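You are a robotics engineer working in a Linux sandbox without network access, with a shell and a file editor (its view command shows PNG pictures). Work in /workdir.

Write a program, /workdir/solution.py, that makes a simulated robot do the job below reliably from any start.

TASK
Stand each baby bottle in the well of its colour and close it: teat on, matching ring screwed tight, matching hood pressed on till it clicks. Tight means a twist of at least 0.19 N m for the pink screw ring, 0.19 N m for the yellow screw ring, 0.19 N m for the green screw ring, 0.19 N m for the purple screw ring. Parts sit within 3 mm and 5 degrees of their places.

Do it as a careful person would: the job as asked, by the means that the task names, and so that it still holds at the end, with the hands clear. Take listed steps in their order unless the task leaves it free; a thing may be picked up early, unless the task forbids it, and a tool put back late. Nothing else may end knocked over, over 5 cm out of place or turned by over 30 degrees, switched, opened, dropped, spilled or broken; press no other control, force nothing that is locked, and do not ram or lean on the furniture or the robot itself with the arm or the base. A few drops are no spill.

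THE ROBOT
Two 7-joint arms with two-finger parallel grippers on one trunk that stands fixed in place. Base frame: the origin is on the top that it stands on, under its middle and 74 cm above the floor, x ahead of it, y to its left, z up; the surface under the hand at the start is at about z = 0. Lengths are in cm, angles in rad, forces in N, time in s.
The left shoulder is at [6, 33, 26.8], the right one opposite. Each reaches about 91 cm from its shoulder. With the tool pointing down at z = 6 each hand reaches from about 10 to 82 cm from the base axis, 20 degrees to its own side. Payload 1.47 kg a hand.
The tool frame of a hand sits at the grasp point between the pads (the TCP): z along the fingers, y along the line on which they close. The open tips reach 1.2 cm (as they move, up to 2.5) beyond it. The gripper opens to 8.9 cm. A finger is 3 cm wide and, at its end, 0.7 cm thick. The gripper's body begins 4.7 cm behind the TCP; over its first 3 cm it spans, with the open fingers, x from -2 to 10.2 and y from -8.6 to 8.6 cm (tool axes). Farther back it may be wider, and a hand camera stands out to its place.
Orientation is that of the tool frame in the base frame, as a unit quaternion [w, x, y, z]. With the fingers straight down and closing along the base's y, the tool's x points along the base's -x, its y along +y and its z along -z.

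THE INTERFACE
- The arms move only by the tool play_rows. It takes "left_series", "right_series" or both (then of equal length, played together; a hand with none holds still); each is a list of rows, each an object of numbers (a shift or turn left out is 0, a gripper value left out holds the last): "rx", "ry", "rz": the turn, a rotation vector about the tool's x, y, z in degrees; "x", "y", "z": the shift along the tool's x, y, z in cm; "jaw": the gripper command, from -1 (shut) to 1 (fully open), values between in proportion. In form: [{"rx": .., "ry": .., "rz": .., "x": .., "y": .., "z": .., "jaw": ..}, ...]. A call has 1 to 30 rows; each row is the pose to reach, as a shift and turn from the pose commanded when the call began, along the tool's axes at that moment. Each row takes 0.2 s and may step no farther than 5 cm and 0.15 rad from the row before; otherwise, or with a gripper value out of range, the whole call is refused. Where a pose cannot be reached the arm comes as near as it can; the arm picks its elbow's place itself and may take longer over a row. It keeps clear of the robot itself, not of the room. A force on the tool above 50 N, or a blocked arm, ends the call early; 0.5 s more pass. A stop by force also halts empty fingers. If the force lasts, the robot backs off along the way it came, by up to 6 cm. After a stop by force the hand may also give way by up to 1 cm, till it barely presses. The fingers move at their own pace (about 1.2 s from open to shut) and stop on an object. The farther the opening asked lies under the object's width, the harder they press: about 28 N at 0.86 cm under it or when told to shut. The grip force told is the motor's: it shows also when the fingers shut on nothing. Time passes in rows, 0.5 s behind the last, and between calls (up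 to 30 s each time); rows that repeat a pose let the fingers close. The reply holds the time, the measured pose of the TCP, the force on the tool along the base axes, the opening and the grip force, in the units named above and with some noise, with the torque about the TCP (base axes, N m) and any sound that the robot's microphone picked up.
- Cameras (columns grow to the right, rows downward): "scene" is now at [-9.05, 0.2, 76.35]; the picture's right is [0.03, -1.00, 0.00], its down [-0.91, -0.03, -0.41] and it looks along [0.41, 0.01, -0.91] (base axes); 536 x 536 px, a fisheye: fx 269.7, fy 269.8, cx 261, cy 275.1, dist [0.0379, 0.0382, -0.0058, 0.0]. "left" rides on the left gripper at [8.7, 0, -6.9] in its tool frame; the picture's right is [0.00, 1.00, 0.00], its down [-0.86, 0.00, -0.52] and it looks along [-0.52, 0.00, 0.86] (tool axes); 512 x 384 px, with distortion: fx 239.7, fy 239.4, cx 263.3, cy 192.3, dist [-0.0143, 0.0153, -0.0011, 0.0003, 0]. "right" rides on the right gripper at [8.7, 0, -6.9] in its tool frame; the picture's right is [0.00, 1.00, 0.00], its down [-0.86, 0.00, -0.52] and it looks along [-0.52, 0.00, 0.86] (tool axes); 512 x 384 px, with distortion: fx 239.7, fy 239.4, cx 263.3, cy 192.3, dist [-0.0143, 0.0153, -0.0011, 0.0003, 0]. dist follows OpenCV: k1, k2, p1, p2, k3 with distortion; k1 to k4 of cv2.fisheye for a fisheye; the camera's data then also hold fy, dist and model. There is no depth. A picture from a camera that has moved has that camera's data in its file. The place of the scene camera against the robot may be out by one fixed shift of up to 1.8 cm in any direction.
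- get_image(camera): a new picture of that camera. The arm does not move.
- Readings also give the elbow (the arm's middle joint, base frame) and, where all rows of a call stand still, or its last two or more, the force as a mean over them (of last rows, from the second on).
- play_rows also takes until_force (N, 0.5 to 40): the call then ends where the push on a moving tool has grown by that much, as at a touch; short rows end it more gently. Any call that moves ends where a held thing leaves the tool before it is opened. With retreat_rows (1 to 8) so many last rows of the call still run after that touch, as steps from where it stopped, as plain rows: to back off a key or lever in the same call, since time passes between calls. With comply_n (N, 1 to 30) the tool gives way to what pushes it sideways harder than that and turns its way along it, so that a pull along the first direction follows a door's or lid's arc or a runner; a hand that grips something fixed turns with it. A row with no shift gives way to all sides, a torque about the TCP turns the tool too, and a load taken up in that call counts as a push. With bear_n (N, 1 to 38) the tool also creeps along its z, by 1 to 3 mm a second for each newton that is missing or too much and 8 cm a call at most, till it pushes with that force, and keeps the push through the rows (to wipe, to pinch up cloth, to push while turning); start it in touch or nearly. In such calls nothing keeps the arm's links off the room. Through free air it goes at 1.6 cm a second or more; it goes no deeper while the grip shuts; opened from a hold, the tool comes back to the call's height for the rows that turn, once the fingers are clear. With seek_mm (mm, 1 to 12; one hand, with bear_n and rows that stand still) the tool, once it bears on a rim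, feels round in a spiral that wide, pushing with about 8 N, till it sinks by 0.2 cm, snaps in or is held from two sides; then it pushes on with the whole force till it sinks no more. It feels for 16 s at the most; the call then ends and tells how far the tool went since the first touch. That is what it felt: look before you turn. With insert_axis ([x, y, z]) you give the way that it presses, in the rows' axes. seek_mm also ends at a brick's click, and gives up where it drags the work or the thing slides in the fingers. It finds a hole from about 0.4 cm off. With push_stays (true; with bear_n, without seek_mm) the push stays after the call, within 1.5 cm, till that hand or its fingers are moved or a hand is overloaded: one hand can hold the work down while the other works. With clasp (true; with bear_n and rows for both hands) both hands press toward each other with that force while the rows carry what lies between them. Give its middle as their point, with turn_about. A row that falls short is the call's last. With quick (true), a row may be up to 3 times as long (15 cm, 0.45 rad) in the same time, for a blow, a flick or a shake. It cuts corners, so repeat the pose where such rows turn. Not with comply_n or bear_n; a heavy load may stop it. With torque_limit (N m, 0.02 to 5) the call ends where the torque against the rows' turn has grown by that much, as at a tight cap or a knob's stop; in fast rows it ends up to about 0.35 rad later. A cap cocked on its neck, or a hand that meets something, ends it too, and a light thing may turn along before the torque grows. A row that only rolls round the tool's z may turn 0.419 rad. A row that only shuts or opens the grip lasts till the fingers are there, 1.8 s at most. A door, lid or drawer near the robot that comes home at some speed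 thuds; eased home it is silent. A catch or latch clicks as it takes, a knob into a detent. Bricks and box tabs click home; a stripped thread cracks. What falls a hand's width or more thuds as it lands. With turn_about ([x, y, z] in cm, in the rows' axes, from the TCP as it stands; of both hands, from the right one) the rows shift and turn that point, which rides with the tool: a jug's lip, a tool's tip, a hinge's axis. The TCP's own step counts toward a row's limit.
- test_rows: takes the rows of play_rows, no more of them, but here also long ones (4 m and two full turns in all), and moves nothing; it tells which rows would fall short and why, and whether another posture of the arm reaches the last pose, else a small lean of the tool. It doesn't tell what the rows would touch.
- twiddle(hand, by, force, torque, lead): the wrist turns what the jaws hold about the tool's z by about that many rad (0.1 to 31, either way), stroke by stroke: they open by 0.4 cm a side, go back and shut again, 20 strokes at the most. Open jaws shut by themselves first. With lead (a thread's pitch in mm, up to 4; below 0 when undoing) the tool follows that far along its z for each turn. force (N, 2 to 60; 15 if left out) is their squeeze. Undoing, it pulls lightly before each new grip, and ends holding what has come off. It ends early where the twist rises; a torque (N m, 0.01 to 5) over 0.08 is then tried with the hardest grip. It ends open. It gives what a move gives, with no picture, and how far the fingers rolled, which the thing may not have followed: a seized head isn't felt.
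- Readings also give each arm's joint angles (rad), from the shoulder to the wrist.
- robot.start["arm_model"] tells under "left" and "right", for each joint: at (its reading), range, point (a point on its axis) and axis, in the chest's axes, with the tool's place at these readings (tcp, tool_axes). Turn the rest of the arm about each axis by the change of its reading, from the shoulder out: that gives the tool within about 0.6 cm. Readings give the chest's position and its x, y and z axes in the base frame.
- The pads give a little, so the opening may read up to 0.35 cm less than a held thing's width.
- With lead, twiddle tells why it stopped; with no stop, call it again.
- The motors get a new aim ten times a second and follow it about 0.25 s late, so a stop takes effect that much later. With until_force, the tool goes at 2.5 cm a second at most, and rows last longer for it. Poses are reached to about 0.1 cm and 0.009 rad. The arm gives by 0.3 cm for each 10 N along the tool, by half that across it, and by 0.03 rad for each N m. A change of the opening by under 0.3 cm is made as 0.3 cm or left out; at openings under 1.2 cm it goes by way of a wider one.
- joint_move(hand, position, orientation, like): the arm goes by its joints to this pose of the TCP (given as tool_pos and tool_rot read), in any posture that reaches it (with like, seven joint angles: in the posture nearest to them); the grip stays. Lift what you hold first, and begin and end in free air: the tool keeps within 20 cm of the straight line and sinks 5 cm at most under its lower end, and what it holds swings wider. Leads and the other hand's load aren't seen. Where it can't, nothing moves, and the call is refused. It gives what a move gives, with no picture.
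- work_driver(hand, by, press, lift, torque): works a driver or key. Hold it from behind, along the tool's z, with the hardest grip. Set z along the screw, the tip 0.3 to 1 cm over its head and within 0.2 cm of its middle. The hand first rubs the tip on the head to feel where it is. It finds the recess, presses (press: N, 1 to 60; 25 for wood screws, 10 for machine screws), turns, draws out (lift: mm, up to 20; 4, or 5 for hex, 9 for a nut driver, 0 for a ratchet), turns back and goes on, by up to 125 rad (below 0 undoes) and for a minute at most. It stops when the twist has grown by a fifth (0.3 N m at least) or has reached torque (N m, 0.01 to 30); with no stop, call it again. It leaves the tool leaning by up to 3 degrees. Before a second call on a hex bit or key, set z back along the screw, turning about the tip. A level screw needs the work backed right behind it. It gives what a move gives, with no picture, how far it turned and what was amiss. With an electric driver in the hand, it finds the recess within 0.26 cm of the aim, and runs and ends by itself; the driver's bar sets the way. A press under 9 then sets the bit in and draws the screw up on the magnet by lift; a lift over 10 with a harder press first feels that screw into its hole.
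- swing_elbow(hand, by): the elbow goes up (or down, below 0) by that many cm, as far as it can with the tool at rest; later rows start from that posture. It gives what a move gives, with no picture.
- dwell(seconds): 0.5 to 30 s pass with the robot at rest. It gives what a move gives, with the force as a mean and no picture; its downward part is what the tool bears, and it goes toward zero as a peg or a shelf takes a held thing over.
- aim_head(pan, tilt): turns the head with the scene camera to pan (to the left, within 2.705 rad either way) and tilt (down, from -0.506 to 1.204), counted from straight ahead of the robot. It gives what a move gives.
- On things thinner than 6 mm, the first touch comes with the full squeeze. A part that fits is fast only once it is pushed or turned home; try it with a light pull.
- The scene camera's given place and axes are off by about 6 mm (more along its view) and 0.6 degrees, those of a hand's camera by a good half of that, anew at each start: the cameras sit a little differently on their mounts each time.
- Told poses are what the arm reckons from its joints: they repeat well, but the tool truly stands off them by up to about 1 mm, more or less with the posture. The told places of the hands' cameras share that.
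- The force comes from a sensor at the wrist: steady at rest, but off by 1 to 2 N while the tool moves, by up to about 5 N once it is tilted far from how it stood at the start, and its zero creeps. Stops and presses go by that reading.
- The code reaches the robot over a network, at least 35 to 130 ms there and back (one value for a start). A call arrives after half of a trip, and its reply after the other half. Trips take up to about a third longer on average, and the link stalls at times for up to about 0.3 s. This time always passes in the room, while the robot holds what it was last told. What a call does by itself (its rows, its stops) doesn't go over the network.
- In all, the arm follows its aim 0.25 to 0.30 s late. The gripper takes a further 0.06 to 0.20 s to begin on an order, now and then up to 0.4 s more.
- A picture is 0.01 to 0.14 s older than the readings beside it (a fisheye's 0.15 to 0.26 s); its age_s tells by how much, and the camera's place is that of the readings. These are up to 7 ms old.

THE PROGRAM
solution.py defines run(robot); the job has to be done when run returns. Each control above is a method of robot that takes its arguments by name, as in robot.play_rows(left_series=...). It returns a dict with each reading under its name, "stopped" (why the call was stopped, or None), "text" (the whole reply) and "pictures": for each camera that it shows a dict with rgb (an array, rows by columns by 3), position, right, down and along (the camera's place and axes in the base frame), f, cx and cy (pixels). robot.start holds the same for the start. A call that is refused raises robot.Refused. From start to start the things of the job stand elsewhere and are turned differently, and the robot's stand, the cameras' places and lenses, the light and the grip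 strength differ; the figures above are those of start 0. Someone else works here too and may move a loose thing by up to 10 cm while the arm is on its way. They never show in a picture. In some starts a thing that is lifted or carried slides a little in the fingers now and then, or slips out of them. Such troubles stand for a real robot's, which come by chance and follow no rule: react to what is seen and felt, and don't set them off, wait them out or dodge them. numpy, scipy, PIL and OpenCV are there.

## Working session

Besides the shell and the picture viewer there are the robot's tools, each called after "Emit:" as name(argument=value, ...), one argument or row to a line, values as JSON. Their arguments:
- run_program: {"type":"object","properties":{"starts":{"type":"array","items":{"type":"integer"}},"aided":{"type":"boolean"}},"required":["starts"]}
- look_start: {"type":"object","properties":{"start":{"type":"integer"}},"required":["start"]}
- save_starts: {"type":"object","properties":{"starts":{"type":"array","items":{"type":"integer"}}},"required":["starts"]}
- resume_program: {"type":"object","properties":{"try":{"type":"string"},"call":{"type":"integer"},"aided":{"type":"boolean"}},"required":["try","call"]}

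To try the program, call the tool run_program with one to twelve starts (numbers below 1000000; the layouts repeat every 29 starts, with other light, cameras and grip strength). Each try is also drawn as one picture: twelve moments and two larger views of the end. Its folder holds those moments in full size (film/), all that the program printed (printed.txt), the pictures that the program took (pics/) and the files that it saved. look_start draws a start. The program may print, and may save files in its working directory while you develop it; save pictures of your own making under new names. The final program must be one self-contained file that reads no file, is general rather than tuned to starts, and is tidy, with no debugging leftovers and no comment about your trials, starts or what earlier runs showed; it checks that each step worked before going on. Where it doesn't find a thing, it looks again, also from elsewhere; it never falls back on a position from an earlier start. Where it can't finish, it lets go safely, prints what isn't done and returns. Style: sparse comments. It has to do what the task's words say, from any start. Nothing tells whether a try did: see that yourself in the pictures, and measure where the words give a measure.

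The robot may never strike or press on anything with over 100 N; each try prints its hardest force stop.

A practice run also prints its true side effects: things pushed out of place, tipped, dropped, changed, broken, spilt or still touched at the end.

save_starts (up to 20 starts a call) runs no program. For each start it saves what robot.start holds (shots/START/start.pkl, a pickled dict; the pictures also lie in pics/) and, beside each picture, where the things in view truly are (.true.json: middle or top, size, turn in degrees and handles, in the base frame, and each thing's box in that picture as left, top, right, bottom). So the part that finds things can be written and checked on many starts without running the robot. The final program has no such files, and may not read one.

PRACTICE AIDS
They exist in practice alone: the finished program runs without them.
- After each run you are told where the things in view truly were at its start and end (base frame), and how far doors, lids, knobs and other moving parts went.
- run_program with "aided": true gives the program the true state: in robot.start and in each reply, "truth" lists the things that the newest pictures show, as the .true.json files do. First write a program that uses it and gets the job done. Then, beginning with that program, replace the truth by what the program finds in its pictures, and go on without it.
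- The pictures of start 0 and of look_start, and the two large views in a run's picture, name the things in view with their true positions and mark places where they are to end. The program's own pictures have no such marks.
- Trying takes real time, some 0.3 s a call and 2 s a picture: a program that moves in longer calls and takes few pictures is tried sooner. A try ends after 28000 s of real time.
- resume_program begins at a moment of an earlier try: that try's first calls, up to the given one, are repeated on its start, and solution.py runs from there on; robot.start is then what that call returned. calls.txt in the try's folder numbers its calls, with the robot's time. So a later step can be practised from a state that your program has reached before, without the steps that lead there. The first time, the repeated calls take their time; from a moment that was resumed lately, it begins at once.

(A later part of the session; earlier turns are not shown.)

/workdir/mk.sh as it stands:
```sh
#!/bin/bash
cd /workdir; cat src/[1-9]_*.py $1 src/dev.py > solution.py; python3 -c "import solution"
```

```bash
cd /workdir && cat src/1_base.py src/4_arm.py src/6_job.py
```

```text
"""Stands four baby bottles in their wells and closes each with teat, screw ring and hood.

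Lengths are in cm, forces in N and torques in N m. A part's place is the middle of its foot.
"""
from contextlib import suppress
from copy import copy
from dataclasses import dataclass, field
from functools import reduce
from itertools import islice

import cv2
import numpy as np
from scipy.optimize import least_squares
from scipy.spatial.transform import Rotation, Slerp

UP, LEVEL = np.eye(3)[2], np.eye(3)[:2]
COLOURS = ("pink", "yellow", "green", "purple")
HUES = {"pink": (296, 364), "yellow": (38, 72), "green": (82, 205), "purple": (226, 292), "amber": (20, 62),
        "table": (195, 232)}
TABLE_TINT, TABLE_HUE = np.array([0.71, 1.0, 1.44]), 216

# Outlines as (radius, height above the foot).
PROFILES = {
    "bottle": np.array([(2.42, 0.0), (2.68, 0.4), (2.68, 9.2), (2.1, 11.6)]),
    "teat": np.array([(1.5, 0.0), (2.1, 0.5), (2.1, 0.72), (0.55, 3.8), (0.36, 4.3)]),
    "ring": np.array([(2.72, 0.0), (2.78, 1.25), (2.44, 1.76)]),
    "hood": np.array([(2.72, 0.0), (2.58, 3.46), (2.4, 3.92), (1.48, 4.5)]),
}
# How a fallen part can come to rest, as (tilt, height of its foot), and how far up its axis it is then held.
FALLEN = {"bottle": [(90, 2.7), (45, 1.7), (60, 2.1), (75, 2.5), (102, 4.5)], "teat": [(114, 2.2)],
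          "ring": [(90, 2.76), (180, 1.76)], "hood": [(90, 2.72), (180, 4.5)]}
WAIST = {"bottle": 8.0, "teat": 1.0, "ring": 0.7, "hood": 2.0}
SOFT = {"teat": 3.5, "hood": 5.4}  # the width that these have where they are gripped, before they give
BAND_RADIUS, BAND = 2.72, (7.28, 8.6)
RIM = (2.8, 3.78)
RACK_TOP, WELL_FLOOR, WELL_PITCH = 3.4, 0.8, 8.8
CARD = (19.3, 42.0, 26.5)
TABLE_EDGE = -5.0

# How far the fingertips reach past the TCP, by opening.
REACH = ([3.0, 4.2, 5.5, 7.0, 8.9], [2.5, 2.39, 2.18, 1.86, 1.24])
FULL_OPEN = 8.9


def unit(v):
    return v / (np.linalg.norm(v, axis=-1, keepdims=True) + 1e-12)


def dot(a, b):
    return np.sum(a * b, axis=-1, keepdims=True)


def ramp(x, low, high):
    return np.clip((x - low) / (high - low), 0, 1)


def wrap(angle):
    return (angle + np.pi) % (2 * np.pi) - np.pi


def turn(vector):
    return Rotation.from_rotvec(vector).as_matrix()


def turn_of(matrix):
    return Rotation.from_matrix(matrix).as_rotvec()


def level(angle):
    return np.array([np.cos(angle), np.sin(angle), 0.0])


def circle(count):
    return np.array([level(angle) for angle in np.linspace(0, 2 * np.pi, count, endpoint=False)])


def tilted(degrees, count):
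    """Axes at this tilt, all round."""
    return np.sin(np.radians(degrees)) * circle(count if degrees % 180 else 1) + np.cos(np.radians(degrees)) * UP


def bearing(v):
    return np.arctan2(v[..., 1], v[..., 0])


def line_through(points):
    """The middle and the direction of a row of points."""
    points = np.array(list(points))
    return points.mean(0), np.linalg.svd(points - points.mean(0))[2][0]


def pointing_down(yaw, lean=0.0):
    """Tool axes with the camera towards yaw; a positive lean swings the fingers away from the camera's side."""
    x = level(yaw)
    return np.c_[x, np.cross(-UP, x), -UP] @ turn([0, -lean, 0])


def reach(width):
    return float(np.interp(width, *REACH))


def box(x, y, z, step=1.5):
    """Points on the faces of a box."""
    axes = [np.linspace(a, b, int(np.ceil(abs(b - a) / step)) + 1) for a, b in (x, y, z)]
    points = np.stack(np.meshgrid(*axes), -1).reshape(-1, 3)
    return points[((points == points.min(0)) | (points == points.max(0))).any(1)]


def finger_shapes(width):
    """For each finger, points on its blade and knuckle in the tool frame."""
    half, tip = width / 2, reach(width)
    finger = np.r_[box((-1.5, 1.5), (half, half + 0.8), (tip, tip - 1.3)),
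                   box((-1.6, 1.6), (half, half + 1.4), (tip - 2.5, tip - 4.5), 2.0),
                   box((-1.6, 1.6), (half, half + 4.2), (tip - 5.5, -8.5), 2.2)]
    return finger, finger * [1, -1, 1]


# ---------------------------------------------------------------- one arm

class Setback(Exception):
    """A step did not go as it should."""


class Short(Setback):
    """An arm could not get where it was sent."""


def jaw(width):
    return {} if width is None else {"jaw": float(np.clip(2 * width / FULL_OPEN - 1, -1, 1))}


class Arm:
    def __init__(self, robot, side):
        self.robot, self.side = robot, side
        self.chain = Chain(robot.start["arm_model"][side], np.array(robot.start["chest position"]))
        self.outward = np.sign(self.chain.base[1])
        self.mount, self.gains = np.zeros(7), white_gains([robot.start["pictures"][side]])
        self.wells, self.parked, self.clicked, self.dead_ends = {}, None, False, []
        self.read(robot.start)
        self.aim = self.place

    def read(self, reply):
        def value(name):
            return np.array(reply[f"{self.side}_{name}"], float)

        self.place, self.frame = value("tool_pos"), Rotation.from_quat(np.roll(value("tool_rot"), -1)).as_matrix()
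        self.joints, self.force, self.torque = value("joint angles"), value("ft_force"), value("torque")
        self.width = float(value("grip_width"))
        lines = reply.get("text", "").splitlines()
        self.stopped, self.short = reply.get("stopped"), any("out of reach" in line for line in lines)
        self.clicked |= any(line.startswith("heard") and ("snap" in line or "click" in line) for line in lines)

    def look(self):
        picture = self.robot.get_image(camera=self.side)["pictures"][self.side]
        return View(picture, (self.place, self.frame), self.width, self.gains, self.mount)

    def rows(self, poses, width=None):
        rows, last = [], np.zeros(3)
        for place, frame in poses:
            spin = turn_of(self.frame.T @ frame)
            last = min(spin, spin - 2 * np.pi * unit(spin), key=lambda option: np.linalg.norm(option - last))
            values = np.r_[(place - self.aim) @ self.frame, np.degrees(last)]
            rows.append(dict(zip(("x", "y", "z", "rx", "ry", "rz"), values.tolist()), **jaw(width)))
        return rows

    def play(self, rows, **options):
        """Rows count from the pose last commanded, which the hand only comes near; `aim` keeps track of it."""
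        aim = self.aim + self.frame @ [rows[-1].get(name, 0.0) for name in "xyz"]
        self.read(self.robot.play_rows(**{f"{self.side}_series": rows}, **options))
        plain = not self.stopped and np.linalg.norm(aim - self.place) < 0.25
        self.aim = self.place + 0.6 * plain * (aim - self.place)

    def line(self, place, frame, step):
        spin = turn_of(self.frame.T @ frame)
        count = int(max(np.linalg.norm(place - self.aim) / step, np.linalg.norm(spin) / 0.13)) + 1
        return [(self.aim + (place - self.aim) * s, self.frame @ turn(spin * s))
                for s in np.arange(1, count + 1) / count]

    def follow(self, poses, width=None, **options):
        """Plays the poses; False if the hand was stopped on the way."""
        while poses:
            count = 1
            while count < min(len(poses), 30) and np.linalg.norm(turn_of(self.frame.T @ poses[count][1])) < 2.9:
                count += 1
            self.play(self.rows(poses[:count], width), **options)
            if self.stopped:
                return False
            place, frame = poses[count - 1]
            gap = max(np.linalg.norm(place - self.place), 10 * np.linalg.norm(turn_of(self.frame.T @ frame)))
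            if gap > (0.4 if self.short else 2.5):
                self.dead_ends.append((self.place, self.frame))
                raise Short(f"the {self.side} hand fell short")
            poses = poses[count:]
        return True

    def can_follow(self, poses):
        rows = self.rows(poses[::-1][::len(poses) // 30 + 1][::-1])
        reply = self.robot.test_rows(**{f"{self.side}_series": rows})
        debug("test", reply["text"][:300])
        return not reply.get(f"{self.side} hand would fall short")

    def move(self, place, frame=None, width=None, step=3.0):
        """A straight move that has to get there."""
        frame = self.frame if frame is None else frame
        if not self.follow(self.line(place, frame, step), width):
            raise Setback(f"the {self.side} hand was stopped: {self.stopped}")

    def settle(self, place, frame):
        """Moves, then takes out what error is left."""
        for tolerance in (0.04, 0.12, 0.15):
            if np.linalg.norm(place - self.aim) < tolerance and np.linalg.norm(turn_of(self.frame.T @ frame)) < 0.01:
                return
            self.move(place, frame)

    def rise(self, height):
        if self.place[2] < height - 0.3:
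            self.move(np.r_[self.aim[:2], height])

    def lower(self, place, force, step=0.5):
        """Goes down to the place; True if it touched something."""
        return not self.follow(self.line(place, self.frame, step), until_force=force)

    def touch_down(self, place):
        """Lowers what is held till it rests on something, at the place or before."""
        if not self.lower(place + UP * 1.5, 5):
            self.lower(place - UP * 0.4, 4, 0.25)

    def push(self, force):
        """Presses straight down; the rows lead inward as the arm gives outward under the load."""
        inward = unit((self.chain.base - self.place) * [1, 1, 0])
        self.lower(self.place + force / 13 * (0.17 * inward - UP), force, 0.1)

    def set_jaws(self, width):
        self.play(self.rows([(self.aim, self.frame)] * 2, width))

    def aloft(self, heading):
        return self.chain.base + 48 * level(heading) + UP * 44, pointing_down(heading)

    def swing(self, place, frame, fold=0, joints=None):
        joints, _ = self.chain.solve(place[None], frame[None], np.array([fold]), joints)
        orientation = np.roll(Rotation.from_matrix(frame).as_quat(), 1)
        self.read(self.robot.joint_move(hand=self.side, position=place.tolist(), orientation=orientation.tolist(),
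                                        like=joints[0].tolist()))
        self.aim = self.place
        if self.stopped:
            raise Setback(f"the {self.side} arm was stopped: {self.stopped}")

    def sweep(self, place, frame, fold=0, joints=None):
        """Swings round the base; in quarter turns if it can't be done at once."""
        start, end = self.chain.heading(self.place), self.chain.heading(place)
        try:
            self.swing(place, frame, fold, joints)
        except self.robot.Refused as refusal:
            debug("refused", refusal)
            for heading in np.linspace(start, end, max(int(abs(end - start) / 1.5), 1) + 2)[1:-1]:
                self.swing(*self.aloft(heading))
            self.swing(place, frame, fold, joints)

    def roll(self, angle, step, then=None, **options):
        """Rolls about the tool's z and then, if asked, shuts the jaws to a width."""
        count = max(int(np.ceil(abs(angle) / step)), 1)
        rows = [{"rz": float(np.degrees(angle) * (i + 1) / count)} for i in range(count)]
        self.play((rows + rows[-1:] + [dict(rows[-1], **jaw(then))] * (1 + (then is not None)))[:30], **options)

    def bear(self, force, **options):
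        self.play([{"z": 0.0}] * 6, bear_n=force, **options)


# ---------------------------------------------------------------- the job

SWING_HEIGHT = 34.0
OUTLOOKS = [((-65, -5, 55), 36), ((-35, 25, 85), 28), ((-50, -10, 30, 70), 52)]
TABLE = (np.array([31.0, 0.0, 0.0]), (37, 88))
WHOLE_TABLE = (np.array([36.0, 0.0, 0.0]), (42, 88))


class Job:
    def __init__(self, robot):
        self.robot, self.room = robot, Room()
        self.arms = [Arm(robot, side) for side in ("left", "right")]
        self.play = {colour: np.zeros(3) for colour in COLOURS}
        self.grasp, self.surveys = None, 0
        self.troubles = (Setback, robot.Refused, ValueError)

    # ------------------------------------------------------------ getting about

    def other(self, arm):
        return self.arms[arm is self.arms[0]]

    def swing(self, arm, place, frame, fold=0, joints=None, busy_at=()):
        """Takes the hand, high above everything, to a pose at least as high."""
        self.withdraw(arm)
        self.park(self.other(arm), place, *busy_at)
        arm.parked = None
        arm.sweep(place, frame, fold, joints)

    def gate(self, arm, place):
        """The high place from which the hand comes down to another."""
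        spots = grid(np.r_[place[:2], SWING_HEIGHT], 30, 1.0)
        own, other = (np.linalg.norm((spots - a.chain.base)[:, :2], axis=1) for a in (arm, self.other(arm)))
        fitting = (own > 26) & (own < 60) & (other > 26) & (np.hypot(spots[:, 0], spots[:, 1]) > 20) & (spots[:, 0] > 6)
        return spots[np.argmin(np.linalg.norm(spots - place, axis=1) + 100 * ~fitting)]

    def withdraw(self, arm):
        if arm.place[2] < SWING_HEIGHT - 2:
            with suppress(Short):
                arm.rise(HOVER)
                arm.move(self.gate(arm, arm.place), step=4.5)
            with suppress(Short):
                arm.rise(SWING_HEIGHT - 2)

    def park(self, arm, *places):
        """Turns the arm away from where the other hand is to work."""
        busy_at = min(places, key=lambda place: np.linalg.norm((place - arm.chain.base)[:2]))
        near = np.linalg.norm((busy_at - arm.chain.base)[:2]) < 34
        away = (arm.outward * arm.chain.heading(2 * arm.chain.base - busy_at)) % (2 * np.pi)
        heading = arm.outward * (np.clip(away, 1.3, 2.85) if near else 1.5)
        if arm.parked is None or near and abs(arm.parked - heading) > 0.2:
            self.withdraw(arm)
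            arm.sweep(*arm.aloft(heading))
            arm.parked = heading

    def enter(self, stance, width, onward=(), bound_for=()):
        """Brings the empty hand to the stance's hover height; False if the arm cannot go down and onward from there."""
        arm = stance.arm
        try:
            self.swing(arm, self.gate(arm, stance.place), stance.frame, stance.fold, stance.joints[None],
                       (stance.place, *bound_for))
        except self.robot.Refused as refusal:
            debug("refused", refusal)
            return False
        if not arm.can_follow(arm.line(stance.above, stance.frame, 4.0) + descent(stance) + list(onward)):
            return False
        arm.move(stance.above, stance.frame, width, step=4.0)
        return True

    def enter_any(self, choices, width, bound_for=()):
        return next((stance for stance in varied(choices, 12) if self.enter(stance, width, (), bound_for)), None)

    # ------------------------------------------------------------ looking round

    def overview(self, arm, headings, radius=36.0):
        views = []
        for heading in np.radians(headings) * arm.outward:
            frame = pointing_down(heading, np.radians(-31))
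            self.swing(arm, arm.chain.base + (radius - 3.9) * level(heading) + UP * 37.6, frame)
            views.append(arm.look())
        return views

    def find_wells(self, views):
        feet = grid(TABLE[0] + UP * RACK_TOP, TABLE[1], 0.5)
        found = {colour: search(views, "well", colour, feet) for colour in COLOURS}
        if not all(found.values()):
            return {}
        wells = {colour: hits[0][1] for colour, hits in found.items()}
        gaps = sorted(np.linalg.norm(a - b) for a in wells.values() for b in wells.values())[4::2]
        return wells if np.abs(np.array(gaps) - np.array([1, 1, 1, 2, 2, 3]) * WELL_PITCH).max() < 2.5 else {}

    def look_round(self, arm, place, lowest, spread=0.0):
        """Views of a place from all sides, one after the other."""
        out = (place - arm.chain.base) * [1, 1, 0]
        spot, heading = arm.chain.base + unit(out) * np.clip(np.linalg.norm(out), 26 + spread, 48), bearing(out)
        self.swing(arm, spot + UP * SWING_HEIGHT, pointing_down(heading - 2.3))
        for degrees, rise in ((-135, 0), (-45, 9), (45, 0), (135, 9), (90, 4), (0, 0), (-90, 4)):
            yaw = heading + np.radians(degrees)
            pose = spot + spread * level(yaw) + UP * (lowest + rise), pointing_down(yaw)
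            if arm.can_follow(arm.line(*pose, 3.0)):
                arm.move(*pose, FULL_OPEN)
                yield arm.look()

    def calibrate(self, arm):
        views = []
        for view in self.look_round(arm, line_through(self.room.wells.values())[0], 20.0):
            views.append(view)
            result = calibrate(views, self.room.wells) if len(views) >= 4 else None
            if result:
                arm.mount, arm.wells = result
                return views
        raise Setback(f"the {arm.side} camera does not show the rack clearly")

    def missing(self):
        wanted = [(kind, None if kind == "teat" else colour) for kind in GRIPS for colour in COLOURS]
        for part in self.room.parts:
            wanted.remove((part.kind, part.colour))
        return wanted

    def find_parts(self, views, upset, least):
        spots, hits, wanted = grid(*(WHOLE_TABLE if upset else TABLE), 0.5), [], self.missing()
        spots = spots[(self.room.rack_distance(spots) > 1.5) & (robot_distance(spots, self.arms) > 1.0)]
        if self.room.card:
            spots = spots[Room(card=self.room.card).distance(spots) > 0]
        views = [view.without(*(part.shell() for part in self.room.parts)) for view in views]
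        for kind, colour in dict.fromkeys(wanted):
            count = 2 + wanted.count((kind, colour))
            poses = search(views, kind, colour, spots, count=count)
            poses += search_fallen(views, kind, colour, spots, count) if upset else []
            hits += [(score, Part(kind, colour, foot, axis)) for score, foot, axis in poses if score > least]
        for score, part in sorted(hits, key=lambda hit: -hit[0]):
            apart = all(np.linalg.norm(part.spot - other.spot) > 3.8 for other in self.room.parts)
            if apart and (part.kind, part.colour) in self.missing():
                if upset:
                    part.foot, part.axis = how_it_lies(views, part.kind, part.colour, part.foot, part.axis)
                    part.views = tuple(views)
                self.room.parts.append(part)
                debug("found", part, part.foot, part.axis, score)
        debug("missing", self.missing())

    def survey(self, views=()):
        """Finds out where the loose parts are, looking from more places as long as one is missing."""
        views, earlier, upset = list(views), self.room.parts, self.surveys > 0
        for rest in (2, 1, 0):
            if upset or rest < 2:
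                for arm in sorted(self.arms, key=lambda arm: arm.parked is not None):
                    views += self.overview(arm, *OUTLOOKS[(self.surveys // 2 + 2 - rest) % 3])
            self.room.parts = [part for part in earlier if part.home or not part.views and
                               evidence(views, part.kind, part.colour, grid(part.foot, 0.5, 0.25)).max() > 0.05]
            self.find_parts(views, upset, 0.15 * rest)
            if not self.missing():
                break
        self.surveys += 1

    def prepare(self):
        for arm in self.arms:
            arm.move(np.r_[arm.place[:2], SWING_HEIGHT + 2], width=FULL_OPEN)
        views = {arm: [] for arm in self.arms}
        for headings, radius in OUTLOOKS:
            for arm, order in zip(self.arms, (1, -1)):
                views[arm] += self.overview(arm, headings[::order], radius)
            self.room.wells = self.find_wells(sum(views.values(), []))
            if self.room.wells:
                break
        else:
            raise Setback("the rack was not found")
        for arm in self.arms[::-1]:
            views[arm] += self.calibrate(arm)
            for view in views[arm]:
                view.set_mount(arm.mount)
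                view.mask_hand()
        self.room.wells = {colour: np.mean([arm.wells[colour] for arm in self.arms], 0) for colour in COLOURS}
        views = sum(views.values(), [])
        self.room.card = find_card(views)
        self.survey(views)
```

```bash
cd /workdir && sed -n 1,300p src/7_work.py
```

```text
    # ------------------------------------------------------------ keeping track of the parts

    def locate(self, view, part, half=1.5):
        """Where the part stands, if the view shows it within `half` of where it was."""
        feet = grid(part.foot, half, 0.25 if half < 2 else 0.5)
        for other in self.room.parts:
            if other is not part and not other.home and tone(other.colour) == tone(part.colour):
                feet = feet[np.linalg.norm(feet - other.spot, axis=1) > 3.5]
        for score, start, _ in search([view], part.kind, part.colour, feet[self.room.rack_distance(feet) > 1.5]):
            foot, _, quality = refit([view], part.kind, part.colour, start, UP)
            debug("locate", part, half, "score", score, "quality", quality, foot)
            if quality > 0.5 and score > (0.05 if half < 2 else 0.25):
                return foot, UP
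        return None

    def reconsider(self, view, part):
        """How a part that may have fallen lies, with one more view of it; None if it has gone."""
        score, share = match(view, part.kind, part.colour, grid(part.foot, 0.75, 0.25), part.axis)
        debug("reconsider", part, score.max(), share.min())
        if share.min() < 0.7 or part.perched:
            return part.foot, part.axis
        if score.max() < 0.4:
            return None
        part.views += (view,)
        pose = how_it_lies(part.views, part.kind, part.colour, part.foot, part.axis)
        foot, axis, quality = refit([view], part.kind, part.colour, *pose)
        debug("  now", pose, foot, axis, quality)
        return (foot, axis) if quality > 0.6 and axis @ pose[1] > 0.97 else pose

    def look_from_aside(self, arm):
        """A more slanted view, from higher up and farther towards the camera's side."""
        back, shape = arm.aim, hand_shape(arm.width) @ arm.frame.T
        for shift in (10, 6, 0):
            place = np.r_[back[:2], HOVER + 2] + shift * np.cross(UP, arm.frame[:, 1])
            poses = dense([(spot, arm.frame) for spot in (back, np.r_[back[:2], place[2]], place)], 3.0)
            if min(self.room.distance(place + shape).min(), robot_distance(place + shape, self.arms).min()) > 2:
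                if arm.can_follow(poses) and arm.follow(poses):
                    break
        view = arm.look()
        arm.move(np.r_[back[:2], arm.aim[2]])
        return view

    def follow_part(self, arm, part):
        """Looks at the part and its neighbours; True if they are all still about as they were."""
        view, still = arm.look(), True
        for other in self.room.parts:
            if other is not part and not other.home and not other.views and np.linalg.norm(other.spot - part.spot) < 24:
                score, _ = match(view, other.kind, other.colour, grid(other.foot, 0.6, 0.3))
                pose = self.locate(view, other, 12.0) if score.max() < 0.4 else None
                if pose and np.linalg.norm(pose[0] - other.foot) > 1.5:
                    debug("NEIGHBOUR MOVED", other, other.foot, pose)
                    (other.foot, other.axis), still = pose, False
        pose = self.reconsider(view, part) if part.views else self.locate(view, part) or self.locate(view, part, 13.0)
        if not pose and not part.views:
            debug("ASIDE")
            view = self.look_from_aside(arm)
            pose = self.locate(view, part) or self.locate(view, part, 13.0)
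        if not pose:
            self.room.parts.remove(part)
            raise Setback(f"the {part} is not where it was")
        spot, axis = part.spot, part.axis
        part.foot, part.axis = pose
        return still and np.linalg.norm(part.spot - spot) < 1.0 and part.axis @ axis > 0.97

    def inspect(self, view, resting=False):
        """Finds how the part lies in the hand, also where it has slid."""
        grasp = self.grasp
        arm, pose = grasp.arm, grasp.pose
        across, pinch = arm.frame[:, 1], arm.place + arm.frame[:, 2] * 1.5
        ahead = np.cross(UP, across)
        squash = np.eye(3) - np.outer(across, across) * max(1 - arm.width / SOFT.get(pose.kind, 1.0), 0)
        if pose.kind != "bottle":
            alike = [part for part in self.room.parts if part is not grasp.part and tone(part.colour) == tone(pose.colour)]
            view = view.without(*(part.shell() for part in alike))
            view = view.without(self.room.rack_shell()) if tone(pose.colour) == "amber" else view
        if resting:
            shifts, pivots = [0.3 * ahead, 0.05 * across], ()
        elif pose.kind == "bottle":
            shifts, pivots = [0.2 * ahead, 0.05 * across, 0.4 * UP], 0.06 * across
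        else:
            shifts, pivots = [0.1 * ahead, 0.05 * across, 0.2 * UP], 0.03 * across

        def fitted(down=0.0, forward=0.0, angle=0.0):
            spin, slide = turn(across * angle), ahead * forward - UP * down
            return fit([view], pose.kind, pose.colour, pinch + spin @ (pose.foot - pinch) + slide, spin @ pose.axis,
                       shifts, pivots, pinch + slide, squash, clear_foot=True)

        foot, axis, quality = fitted()
        if quality < 0.6 and not resting:
            slid = [fitted(down, forward, angle) for down in (0, 0.7, 1.4)
                    for forward, angle in ((0, 0), (0.7, 0), (-0.7, 0), (0, 0.15), (0, -0.15))]
            best = max(slid, key=lambda result: result[2])
            debug("slid?", quality, best)
            foot, axis, quality = best if best[2] > max(quality + 0.15, 0.65) else (foot, axis, quality)
        debug("in hand", pose, "quality", quality, "shift", (foot - pose.foot) @ arm.frame, "pivot",
              np.degrees(np.cross(pose.axis, axis) @ across), "foot", foot)
        if quality > 0.35:
            grasp.foot, grasp.axis = (foot - arm.place) @ arm.frame, axis @ arm.frame

    def sight_seat(self, arm, view, colour):
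        """Corrects the place of the well, or of the bottle or teat that stands there."""
        count = len(self.stack(colour))
        for kind in ("well",) if count == 0 else ("bottle", "teat") if count == 2 else ("bottle",):
            start = self.seat(arm, kind, colour) if count else arm.wells[colour]
            foot, _, quality = fit([view], kind, None if kind == "teat" else colour, start, UP, 0.1 * LEVEL)
            debug("seat", kind, colour, "quality", quality, "shift", foot - start, foot)
            if quality > (0.55 if kind == "teat" else 0.35) and np.linalg.norm((foot - arm.wells[colour])[:2]) < 0.6:
                self.play[colour] = (foot - arm.wells[colour]) * [1, 1, 0]

    def confirm(self, arm, part):
        """Makes sure that the part, now let go, stands in its place."""
        for look in (arm.look, lambda: self.look_from_aside(arm)):
            view = look()
            self.sight_seat(arm, view, part.home)
            part.foot = np.r_[self.seat(arm, part.kind, part.home)[:2], part.foot[2]]
            _, axis, quality = fit([view], part.kind, part.colour, part.foot, UP, 0.2 * LEVEL, 0.1 * LEVEL)
            debug("check", (_, axis, quality))
            if quality > 0.3 and axis[2] > 0.95:
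                return
        for doubtful in self.stack(part.home) if part.kind == "teat" else [part]:
            self.room.parts.remove(doubtful)
        raise Setback(f"the {part} is not in its place")

    # ------------------------------------------------------------ picking up and setting down

    def stack(self, colour):
        return [part for part in self.room.parts if part.home == colour]

    def seat(self, arm, kind, colour):
        return np.r_[(arm.wells[colour] + self.play[colour])[:2], GRIPS[kind].rests_at]

    def choices(self, part, colour=None, room=None):
        """(cost, stance) to pick the part up with, counting how well it suits setting it on that bottle, if any."""
        grip, rated, room = GRIPS[part.kind], [], room or self.room
        holds = {lean: hold_point(part.kind, lean) for lean in np.radians(grip.leans)}
        if not part.upright:
            return righting_choices(self.arms, room, part)
        for arm in self.arms:
            picks = stances_round(arm, self.arms, room, part.foot, holds, grip.opening, HOVER, [part])
            picks = [pick for pick in picks if not (colour and pick.fold)]
            best = {pick.lean: 0.0 for pick in picks}
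            if colour and picks:
                puts = stances_round(arm, self.arms, room, self.seat(arm, part.kind, colour),
                                     {lean: holds[lean] for lean in best}, grip.opening, HOVER + 3, self.stack(colour))
                best = {put.lean: put.cost for put in puts[::-1]}
            rated += [(pick.cost + best[pick.lean], pick) for pick in picks if pick.lean in best]
        return sorted(rated, key=lambda entry: entry[0])

    def pick(self, part, colour=None):
        """Takes the part; False if no stance will do."""
        grip, bound_for = GRIPS[part.kind], [self.room.wells[colour]] if colour else []
        for _ in range(4):
            stance = self.enter_any([stance for _, stance in self.choices(part, colour)], grip.opening, bound_for)
            if stance is None:
                return False
            arm, offset, axis = stance.arm, stance.place - part.waist, part.axis
            debug("pick", part, part.axis, arm.side, "lean", np.degrees(stance.lean), "fold", stance.fold, "cost", stance.cost)
            for height in (part.shell()[:, 2].max() - stance.place[2] + 4.0, 0.0):
                if not self.follow_part(arm, part):
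                    debug("MOVED", part)
                    break
                spin = turn(UP * np.cross(axis, part.axis)[2])
                place = part.waist + spin @ offset
                arm.settle(np.r_[place[:2], arm.aim[2]], spin @ stance.frame)
                if arm.lower(place + UP * height, 6):
                    debug("TOUCHED", part)
                    break
            else:
                arm.set_jaws(grip.closing)
                self.grasp = Grasp(arm, part, (part.foot - arm.place) @ arm.frame * [1, 0, 1],
                                   unit(part.axis @ arm.frame * [1, 0, 1]))
                if self.grasp.holds:
                    self.inspect(arm.look(), resting=True)
                    self.room.parts.remove(part)
                    return True
                debug("MISSED", part, arm.width)
                self.grasp = None
                arm.set_jaws(grip.opening)
            arm.rise(HOVER)
        raise Setback(f"the {part} could not be picked up")

    def carry_path(self, arm, goal, load):
        """The clear ways to the stance's hover pose, lowest first."""
        shares = np.linspace(0, 1, 21)[:, None]
        curve, frames, _, _ = arm.chain.forward(arm.joints + shares * (goal.joints - arm.joints))
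        yaws = np.unwrap(bearing(frames[..., 1]))
        spin = wrap(bearing(goal.frame[:, 1]) - bearing(arm.frame[:, 1]))
        spin += 2 * np.pi * np.round((yaws[-1] - yaws[0] - spin) / (2 * np.pi))
        frames = turn(shares * spin * UP) @ arm.frame
        straight = arm.place + shares * (goal.above - arm.place)
        shape = np.r_[hand_shape(arm.width), load]
        for height in goal.above[2] + np.array([0, 3, 6, 9, 14, 22]):
            for blend in (0, 0.5, 1):
                path = np.c_[(straight + blend * (curve - straight))[:, :2], np.full(len(shares), height)]
                radius = np.linalg.norm((path - arm.chain.base)[:, :2], axis=1)
                points = path[:, None] + shape @ frames.swapaxes(1, 2)
                fixed = robot_distance(points, self.arms).min(1)
                if (radius.min() > min(24, radius[0] - 1, radius[-1] - 1) and self.room.distance(points).min() > 0.9
                        and fixed.min() > min(2, fixed[0] - 0.3, fixed[-1] - 0.3)):
                    yield path, frames

    def carry(self, seat, height, between=()):
        """Takes the held part to this height over the seat; False if there is no way."""
        grasp = self.grasp
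        arm, load = grasp.arm, Part(grasp.part.kind, None, grasp.foot, grasp.axis).shell()
        goals = stances_round(arm, self.arms, self.room, seat, {grasp.lean: grasp.foot}, GRIPS[grasp.part.kind].opening,
                              height - (arm.frame @ grasp.foot)[2], between)
        goals.sort(key=lambda goal: goal.cost + 0.4 * np.abs(goal.joints - arm.joints)[[2, 4, 6]].sum())
        for goal in varied(goals, 8):
            for path, frames in islice(self.carry_path(arm, goal, load), 2):
                poses = dense([(arm.place, arm.frame)] + list(zip(path, frames)) + [(goal.above, goal.frame)], 3.0)
                if arm.can_follow(poses + descent(goal) + [(np.r_[goal.place[:2], HOVER + 2], goal.frame)]):
                    debug("carry at", path[0, 2], "goal cost", goal.cost)
                    if not arm.follow(poses) or not grasp.holds:
                        raise Setback(f"the {grasp.part} did not get there: {arm.stopped}")
                    return True
        return False

    def release(self, foot=None, home=None):
        """Lets go; without a foot the part has to be looked for again."""
        arm, part = self.grasp.arm, self.grasp.part
        if foot is not None:
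            part.foot, part.axis, part.home, part.views = foot, UP, home, ()
            self.room.parts.append(part)
        self.grasp = None
        arm.set_jaws(GRIPS[part.kind].opening)
        arm.rise(HOVER + 2)

    def free_spots(self, near):
        """Places on the table that are clear and easy for both arms, nearest first."""
        spots = grid(np.array([34.0, 0, 0]), (24, 50), 2.0)
        gaps = self.room.distance(spots + UP * 2)
        cost = np.linalg.norm(spots - near, axis=1) / 25 + 8 * ramp(gaps, 13, 5) ** 2 + 100 * (gaps < 5)
        cost += 6 * ramp(robot_distance(spots, self.arms), 20, 8)
        cost += 3 * ramp(np.max([np.linalg.norm(spots - arm.chain.base, axis=1) for arm in self.arms], 0), 58, 75)
        for _ in range(6):
            spot = spots[cost.argmin()]
            cost[np.linalg.norm(spots - spot, axis=1) < 10] = np.inf
            yield spot

    def set_aside(self):
        """Stands the held part on a free place on the table."""
        grasp = self.grasp
        spot = next((spot for spot in self.free_spots(grasp.pose.spot) if grasp.part.upright and self.carry(spot, 12.0)), None)
        if spot is None:
            return self.stand_up()
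        self.inspect(grasp.arm.look())
        grasp.arm.settle(*grasp.upright_at(spot + UP * 12.0))
        grasp.arm.touch_down(grasp.upright_at(spot)[0])
        debug("aside", grasp.part, grasp.pose.foot)
        self.release(spot)

    def stand_up(self):
        """Turns the held part as far upright as the hand can and puts it down on a free place."""
        grasp = self.grasp
        arm, kind = grasp.arm, grasp.part.kind
        ways = set_downs(kind, grasp.foot, grasp.axis, grasp.part.headlong)
        costs, holds = {lean: cost for cost, lean, _ in ways}, {lean: point for _, lean, point in ways}
        puts = [put for spot in islice(self.free_spots(grasp.pose.spot), 4)
                for put in stances_round(arm, self.arms, self.room, spot, holds, GRIPS[kind].opening, HOVER)]
        load = Part(kind, None, grasp.foot, grasp.axis).shell()
        puts = [put for put in puts if self.room.distance(put.place + load @ put.frame.T).min() > 1]
        # A part that is laid down is easiest to stand up next with its top towards the arm.
        puts.sort(key=lambda put: put.cost + costs[put.lean] + 4 * (put.frame @ grasp.axis) @ level(arm.chain.heading(put.place)))
        put = self.enter_any(puts, None)
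        if put is None or not grasp.holds:
            raise Setback(f"the {grasp.part} could not be stood up")
        debug("stand up", grasp.part, "lean", np.degrees(put.lean), "of", np.degrees(grasp.lean), "cost", put.cost, costs[put.lean], put.place)
        arm.touch_down(put.place)
        self.release()
        self.survey()

    def lay_down(self):
        """Lowers the held part to the table as it hangs, at a free place if the hand gets to one."""
        arm = self.grasp.arm
        self.withdraw(arm)
        pose = self.grasp.pose
        drop = UP * pose.shell()[:, 2].min()
        for place in (arm.place + spot - pose.spot for spot in self.free_spots(pose.spot)):
            if arm.can_follow(arm.line(place, arm.frame, 3.0) + [(place - drop, arm.frame)]):
                arm.move(place)
                break
        arm.touch_down(arm.place - drop)

    def make_room(self, part):
        """Moves away a neighbour of a part that can't be gripped, or else pushes the part out of its corner."""
        gaps = {other: other.distance(part.shell()).min() for other in self.room.parts if other is not part and not other.home}
        for other in sorted(gaps, key=gaps.get):
            if gaps[other] < 4 and self.pick(other):
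                debug("NEIGHBOUR AWAY", other)
                return self.set_aside()
        for stance, stroke in nudges(self.arms, self.room, part)[:12]:
            if self.enter(stance, 0.0, [(stance.place + stroke, stance.frame)]):
                arm = stance.arm
                debug("NUDGE", part, part.foot, arm.side, stance.place, stroke, np.degrees(stance.lean), stance.cost)
                if not arm.lower(stance.place, 5):
                    arm.lower(stance.place + stroke, 8)
                    arm.move(arm.aim - unit(stroke))
                arm.rise(HOVER)
```

```bash
cd /workdir && sed -n 300,570p src/7_work.py
```

```text
                arm.rise(HOVER)
                arm.set_jaws(FULL_OPEN)
                return self.survey()
        raise Setback(f"the {part} is out of reach")

    def insert(self, colour):
        """Lowers the part into its place and lets go once it is all the way down; False if it needs a new grip."""
        grasp, taken = self.grasp, copy(self.grasp)
        arm, part, grip = grasp.arm, grasp.part, GRIPS[grasp.part.kind]
        for attempt in range(4):
            view = arm.look()
            self.inspect(view)
            if abs(grasp.lean - taken.lean) > 0.25 or np.linalg.norm(grasp.foot - taken.foot) > grip.slides:
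                debug("SLID", part, grasp.foot - taken.foot, np.degrees(grasp.lean - taken.lean))
                return False
            self.sight_seat(arm, view.without(grasp.pose.shell()), colour)
            seat = self.seat(arm, part.kind, colour) + level(2.4 * attempt) * 0.06 * max(attempt - 1, 0)
            arm.settle(*grasp.upright_at(np.r_[seat[:2], grip.aims_at], 0.13 * (-1) ** attempt if attempt else 0.0))
            arm.clicked = False
            arm.lower(grasp.upright_at(seat - UP * 0.5)[0], grip.push, 0.25)
            debug("put", part, bool(arm.stopped), "high", grasp.pose.foot[2] - seat[2], "off", grasp.pose.foot - seat, arm.force)
            if part.kind == "ring" and grip.leeway < grasp.pose.foot[2] - seat[2] < 1.2:
                arm.bear(6, seek_mm=3, insert_axis=(-UP @ arm.frame).tolist())
                debug("sought", grasp.pose.foot - seat, arm.force, arm.stopped)
            if not grasp.holds:
                raise Setback(f"the {part} slipped out")
            if grasp.pose.foot[2] - seat[2] < grip.leeway:
                break
            arm.move(grasp.upright_at(np.r_[seat[:2], grip.aims_at])[0])
        else:
            debug("NOT IN", part)
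            return False
        if part.kind == "hood" and not arm.clicked:
            arm.push(24)
            debug("hood", grasp.pose.foot, bool(arm.stopped), arm.clicked, arm.force)
        part.fast, deep = part.kind in LAID, grasp.pose.foot[2] < 12.8
        self.release(seat, colour)
        part.fast |= part.kind == "hood" and deep and arm.clicked
        self.confirm(arm, part)
        return True

    def loose(self, colour, kind):
        parts = [part for part in self.room.parts if part.kind == kind and part.colour in (None, colour) and not part.home]
        if not parts:
            raise Setback(f"no {kind} was found")
        towards = self.room.wells[colour] - self.room.wells[COLOURS[-1]]
        return max(parts, key=lambda part: (part.upright, part.spot @ towards))

    def bring(self, colour, kind):
        """Takes a part to its place, by way of a free place on the table where one move will not do."""
        part = None
        for _ in range(8):
            part = part if part in self.room.parts else self.loose(colour, kind)
            if self.pick(part, colour):
                seat = self.seat(self.grasp.arm, kind, colour)
                if part.upright and self.carry(seat, GRIPS[kind].passes_at, self.stack(colour)) and self.insert(colour):
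                    return
            elif not self.pick(part):
                self.make_room(part)
                continue
            debug("RELAY", part)
            self.set_aside()
        raise Setback(f"there is no way to take the {part} to its place")

    def retrieve(self, colour, kind):
        """Looks whether a missing part has come down on the rack or its bottle, and takes it off if it sits askew."""
        well, stack, shade = self.room.wells[colour], self.stack(colour), None if kind == "teat" else colour
        arm = min(self.arms, key=lambda arm: abs(np.linalg.norm(well - arm.chain.base) - 42))
        views = [view.without(*(part.shell() for part in stack if part.kind == "ring"))
                 for view in islice(self.look_round(arm, well, 25.0 if stack else 21.0, 7.0), 4)]
        seat, empty = self.seat(arm, kind, colour), [other for other in COLOURS if not stack + self.stack(other)]
        pose = search_perched(views, kind, shade, seat, [self.seat(arm, kind, other) for other in empty if other != colour])
        if pose is None:
            return False
        part = Part(kind, shade, *pose, views=tuple(views))
        if np.linalg.norm((part.middle - seat)[:2]) < 0.5 and (kind == "hood" or part.axis[2] > 0.988):
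            self.room.parts.append(Part(kind, shade, seat, home=colour, fast=kind in LAID))
            return True
        self.room.parts.append(part)
        if not self.pick(part):
            raise Setback(f"the {part} is out of reach")
        self.set_aside()
        if kind == "ring":
            self.room.parts.remove(stack[-1])  # the teat may have come along
        return True

    def clear_corners(self):
        """Moves out the parts that would be hard to get at once the bottles stand in the rack."""
        for part in [part for part in self.room.parts if part.kind != "bottle"]:
            later = Room([other for other in self.room.parts if other.kind != "bottle"], self.room.wells, self.room.card)
            later.parts += [Part(kind, None, np.r_[well[:2], GRIPS[kind].rests_at], home=colour)
                            for kind in ("bottle", "hood") for colour, well in self.room.wells.items()]
            if part in self.room.parts and robot_distance(part.spot, self.arms) < 14:
                costs = [min([cost for cost, _ in self.choices(part, room=room)] + [99]) for room in (self.room, later)]
                debug("corner", part, part.foot, costs)
                if costs[1] > max(11, costs[0] + 3) and self.pick(part):
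                    self.set_aside()

    # ------------------------------------------------------------ closing a bottle

    def over_bottle(self, colour, height, width):
        return [stance for arm in self.arms for stance in
                stances_round(arm, self.arms, self.room, np.r_[self.seat(arm, "ring", colour)[:2], height],
                              {0.0: np.zeros(3)}, width, HOVER + 1, self.stack(colour))]

    def strokes(self, colour):
        """(stance, angle) for each unbroken range through which a wrist can roll over the bottle, best first."""
        runs = []
        for stance in sorted(self.over_bottle(colour, 14.0, 7.0), key=lambda s: (s.arm.side, s.fold, s.roll)):
            last = runs[-1][-1] if runs else None
            if last and last.arm is stance.arm and last.fold == stance.fold and stance.roll - last.roll < 0.25:
                runs[-1].append(stance)
            else:
                runs.append([stance])
        spans = [run[skip:skip + count] for run in runs for count in (31, 16, 8) for skip in range(0, len(run), count // 4 + 1)]
        spans = sorted((run for run in spans if len(run) > 6), key=lambda run: np.mean([s.cost for s in run]) + 90 / len(run))
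        return [(run[0], run[-1].roll - run[0].roll) for run in spans]

    def screw(self, colour):
        """Runs the ring down, then tightens it by its narrow top under a firm push that keeps the bottle from turning."""
        for stance, span in self.strokes(colour)[:12]:
            rolled = [(stance.place, stance.frame @ turn(UP * angle)) for angle in np.linspace(0, span, 6)[1:]]
            if self.enter(stance, 7.0, rolled):
                break
        else:
            raise Setback("no hand gets at the ring")
        arm, ring = stance.arm, self.stack(colour)[-1]
        debug("screw", arm.side, "fold", stance.fold, "span", span, "cost", stance.cost)
        self.sight_seat(arm, arm.look(), colour)
        spot = self.seat(arm, "ring", colour) * [1, 1, 0]

        def rolled_from(frame):
            return (turn_of(frame.T @ arm.frame)[2] + 0.3) % (2 * np.pi) - 0.3

        def take(height, closing):
            """Rolls back to the start of a stroke and grips the ring; gives the opening."""
            angle = rolled_from(stance.frame)
            arm.settle(spot + UP * height, stance.frame @ turn(UP * angle))
            arm.roll(-angle, 0.4, then=closing)
            return arm.width

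        def twist(angle, step, push, limit):
            """Turns the ring under a push and lets go; gives whether the torque stopped it and how far it went."""
            before = arm.frame
            arm.roll(angle, step, bear_n=push, torque_limit=float(np.clip(limit - arm.torque[2], 0.2, 0.6)))
            stopped, went = "torque" in (arm.stopped or ""), rolled_from(before)
            debug("  turned", went, stopped, arm.place - spot, arm.force, arm.torque, arm.width)
            if push > 20 and not arm.stopped:
                arm.bear(2.0)
            arm.set_jaws(7.0)
            return stopped, went

        turned, needed, stops = 0.0, 11.3, 0
        for _ in range(20):
            if turned < needed - 0.1:
                if not 5.1 < take(14.3 - min(0.05 * turned, 0.5), 4.0) < 5.9:
                    raise Setback("the ring is not on the bottle")
                stopped, went = twist((needed - turned) / np.ceil((needed - turned) / span), 0.3, 11, 0.3)
                turned = needed if stopped else turned + went
            elif take(15.0, 3.6) > 5.1:
                debug("WIDTH", arm.width)
                arm.set_jaws(7.0)
                needed += 3.5
            else:
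                arm.bear(37)
                debug("  pressed", arm.width, arm.place - spot, arm.force, arm.torque)
                stopped, went = twist(min(span, 1.6), 0.06, 37, 0.36)
                stops += stopped
                if stops >= 2 and stopped and went < 0.4:
                    break
        else:
            raise Setback("the ring does not get tight")
        ring.foot, ring.fast = spot + UP * 11.3, True
        arm.rise(HOVER + 2)
        self.confirm(arm, ring)

    def press(self, colour):
        """Presses the hood on with the shut fingertips."""
        hood = self.stack(colour)[-1]
        stance = self.enter_any(sorted(self.over_bottle(colour, 19.0, 0.0), key=lambda stance: stance.cost), 0.0)
        if stance is None:
            raise Setback(f"no hand gets at the {hood}")
        arm, spot = stance.arm, self.seat(stance.arm, "hood", colour) * [1, 1, 0]
        arm.set_jaws(0.0)
        arm.settle(spot + UP * arm.aim[2], stance.frame)
        arm.clicked = False
        arm.lower(spot + UP * 19.0, 3, 0.25)
        debug("hood touch", arm.place, arm.force, arm.clicked)
        arm.push(28)
        debug("hood press", arm.place, arm.force, arm.clicked, arm.width)
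        hood.fast = arm.clicked
        arm.rise(HOVER + 3)
        arm.set_jaws(7.0)
        if not hood.fast:
            self.room.parts.remove(hood)
            raise Setback(f"the {hood} does not click")
        self.confirm(arm, hood)

    # ------------------------------------------------------------ the whole job

    def free_hands(self):
        """Puts down what is held and lifts the hands clear."""
        if self.grasp and self.grasp.holds:
            with suppress(*self.troubles):
                self.set_aside()
        if self.grasp and self.grasp.holds:
            with suppress(*self.troubles):
                self.lay_down()
        self.grasp = None
        for arm in self.arms:
            if arm.parked is None:
                with suppress(*self.troubles):
                    arm.set_jaws(7.0)
                    self.withdraw(arm)

    def attempt(self, action, *args):
        """Does one step; if it goes wrong, frees the hands and finds out where everything is now."""
        try:
            action(*args)
            return True
        except self.troubles as trouble:
            print("Setback:", trouble)
            debug("SETBACK", trouble, _tb.format_exc() if not isinstance(trouble, Setback) else "")
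        self.free_hands()
        with suppress(*self.troubles):
            self.survey()
        return False

    def progress(self, colour):
        return sum(part.fast for part in self.stack(colour))

    def advance(self, colour):
        done = self.progress(colour)
        kind = list(GRIPS)[done]
        debug("=====", colour, kind)
        if len(self.stack(colour)) == done:
            if not ((kind, None if kind == "teat" else colour) in self.missing() and self.retrieve(colour, kind)):
                self.bring(colour, kind)
        elif kind == "ring":
            self.screw(colour)
        else:
            self.press(colour)

    def work(self):
        self.prepare()
        self.attempt(self.clear_corners) or self.attempt(self.clear_corners)
        setbacks = dict.fromkeys(COLOURS, 0)
        for patience in (3, 6):
            for goal in range(1, len(GRIPS) + 1):
                for colour in COLOURS:
                    while self.progress(colour) < goal and setbacks[colour] < patience:
                        setbacks[colour] += not self.attempt(self.advance, colour)


def run(robot):
    job = Job(robot)
    try:
        job.work()
    except job.troubles as trouble:
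        print("Giving up:", trouble)
    job.free_hands()
    for colour in COLOURS:
        left = ["bottle in its well", "teat on", "ring screwed tight", "hood clicked on"][job.progress(colour):]
        print(f"{colour}: " + ("not done: " + ", ".join(left) if left else "done"))
```

```bash
cd /workdir && cp -r src src_v7 && ./mk.sh x3.py
```

```text
(no output)
```

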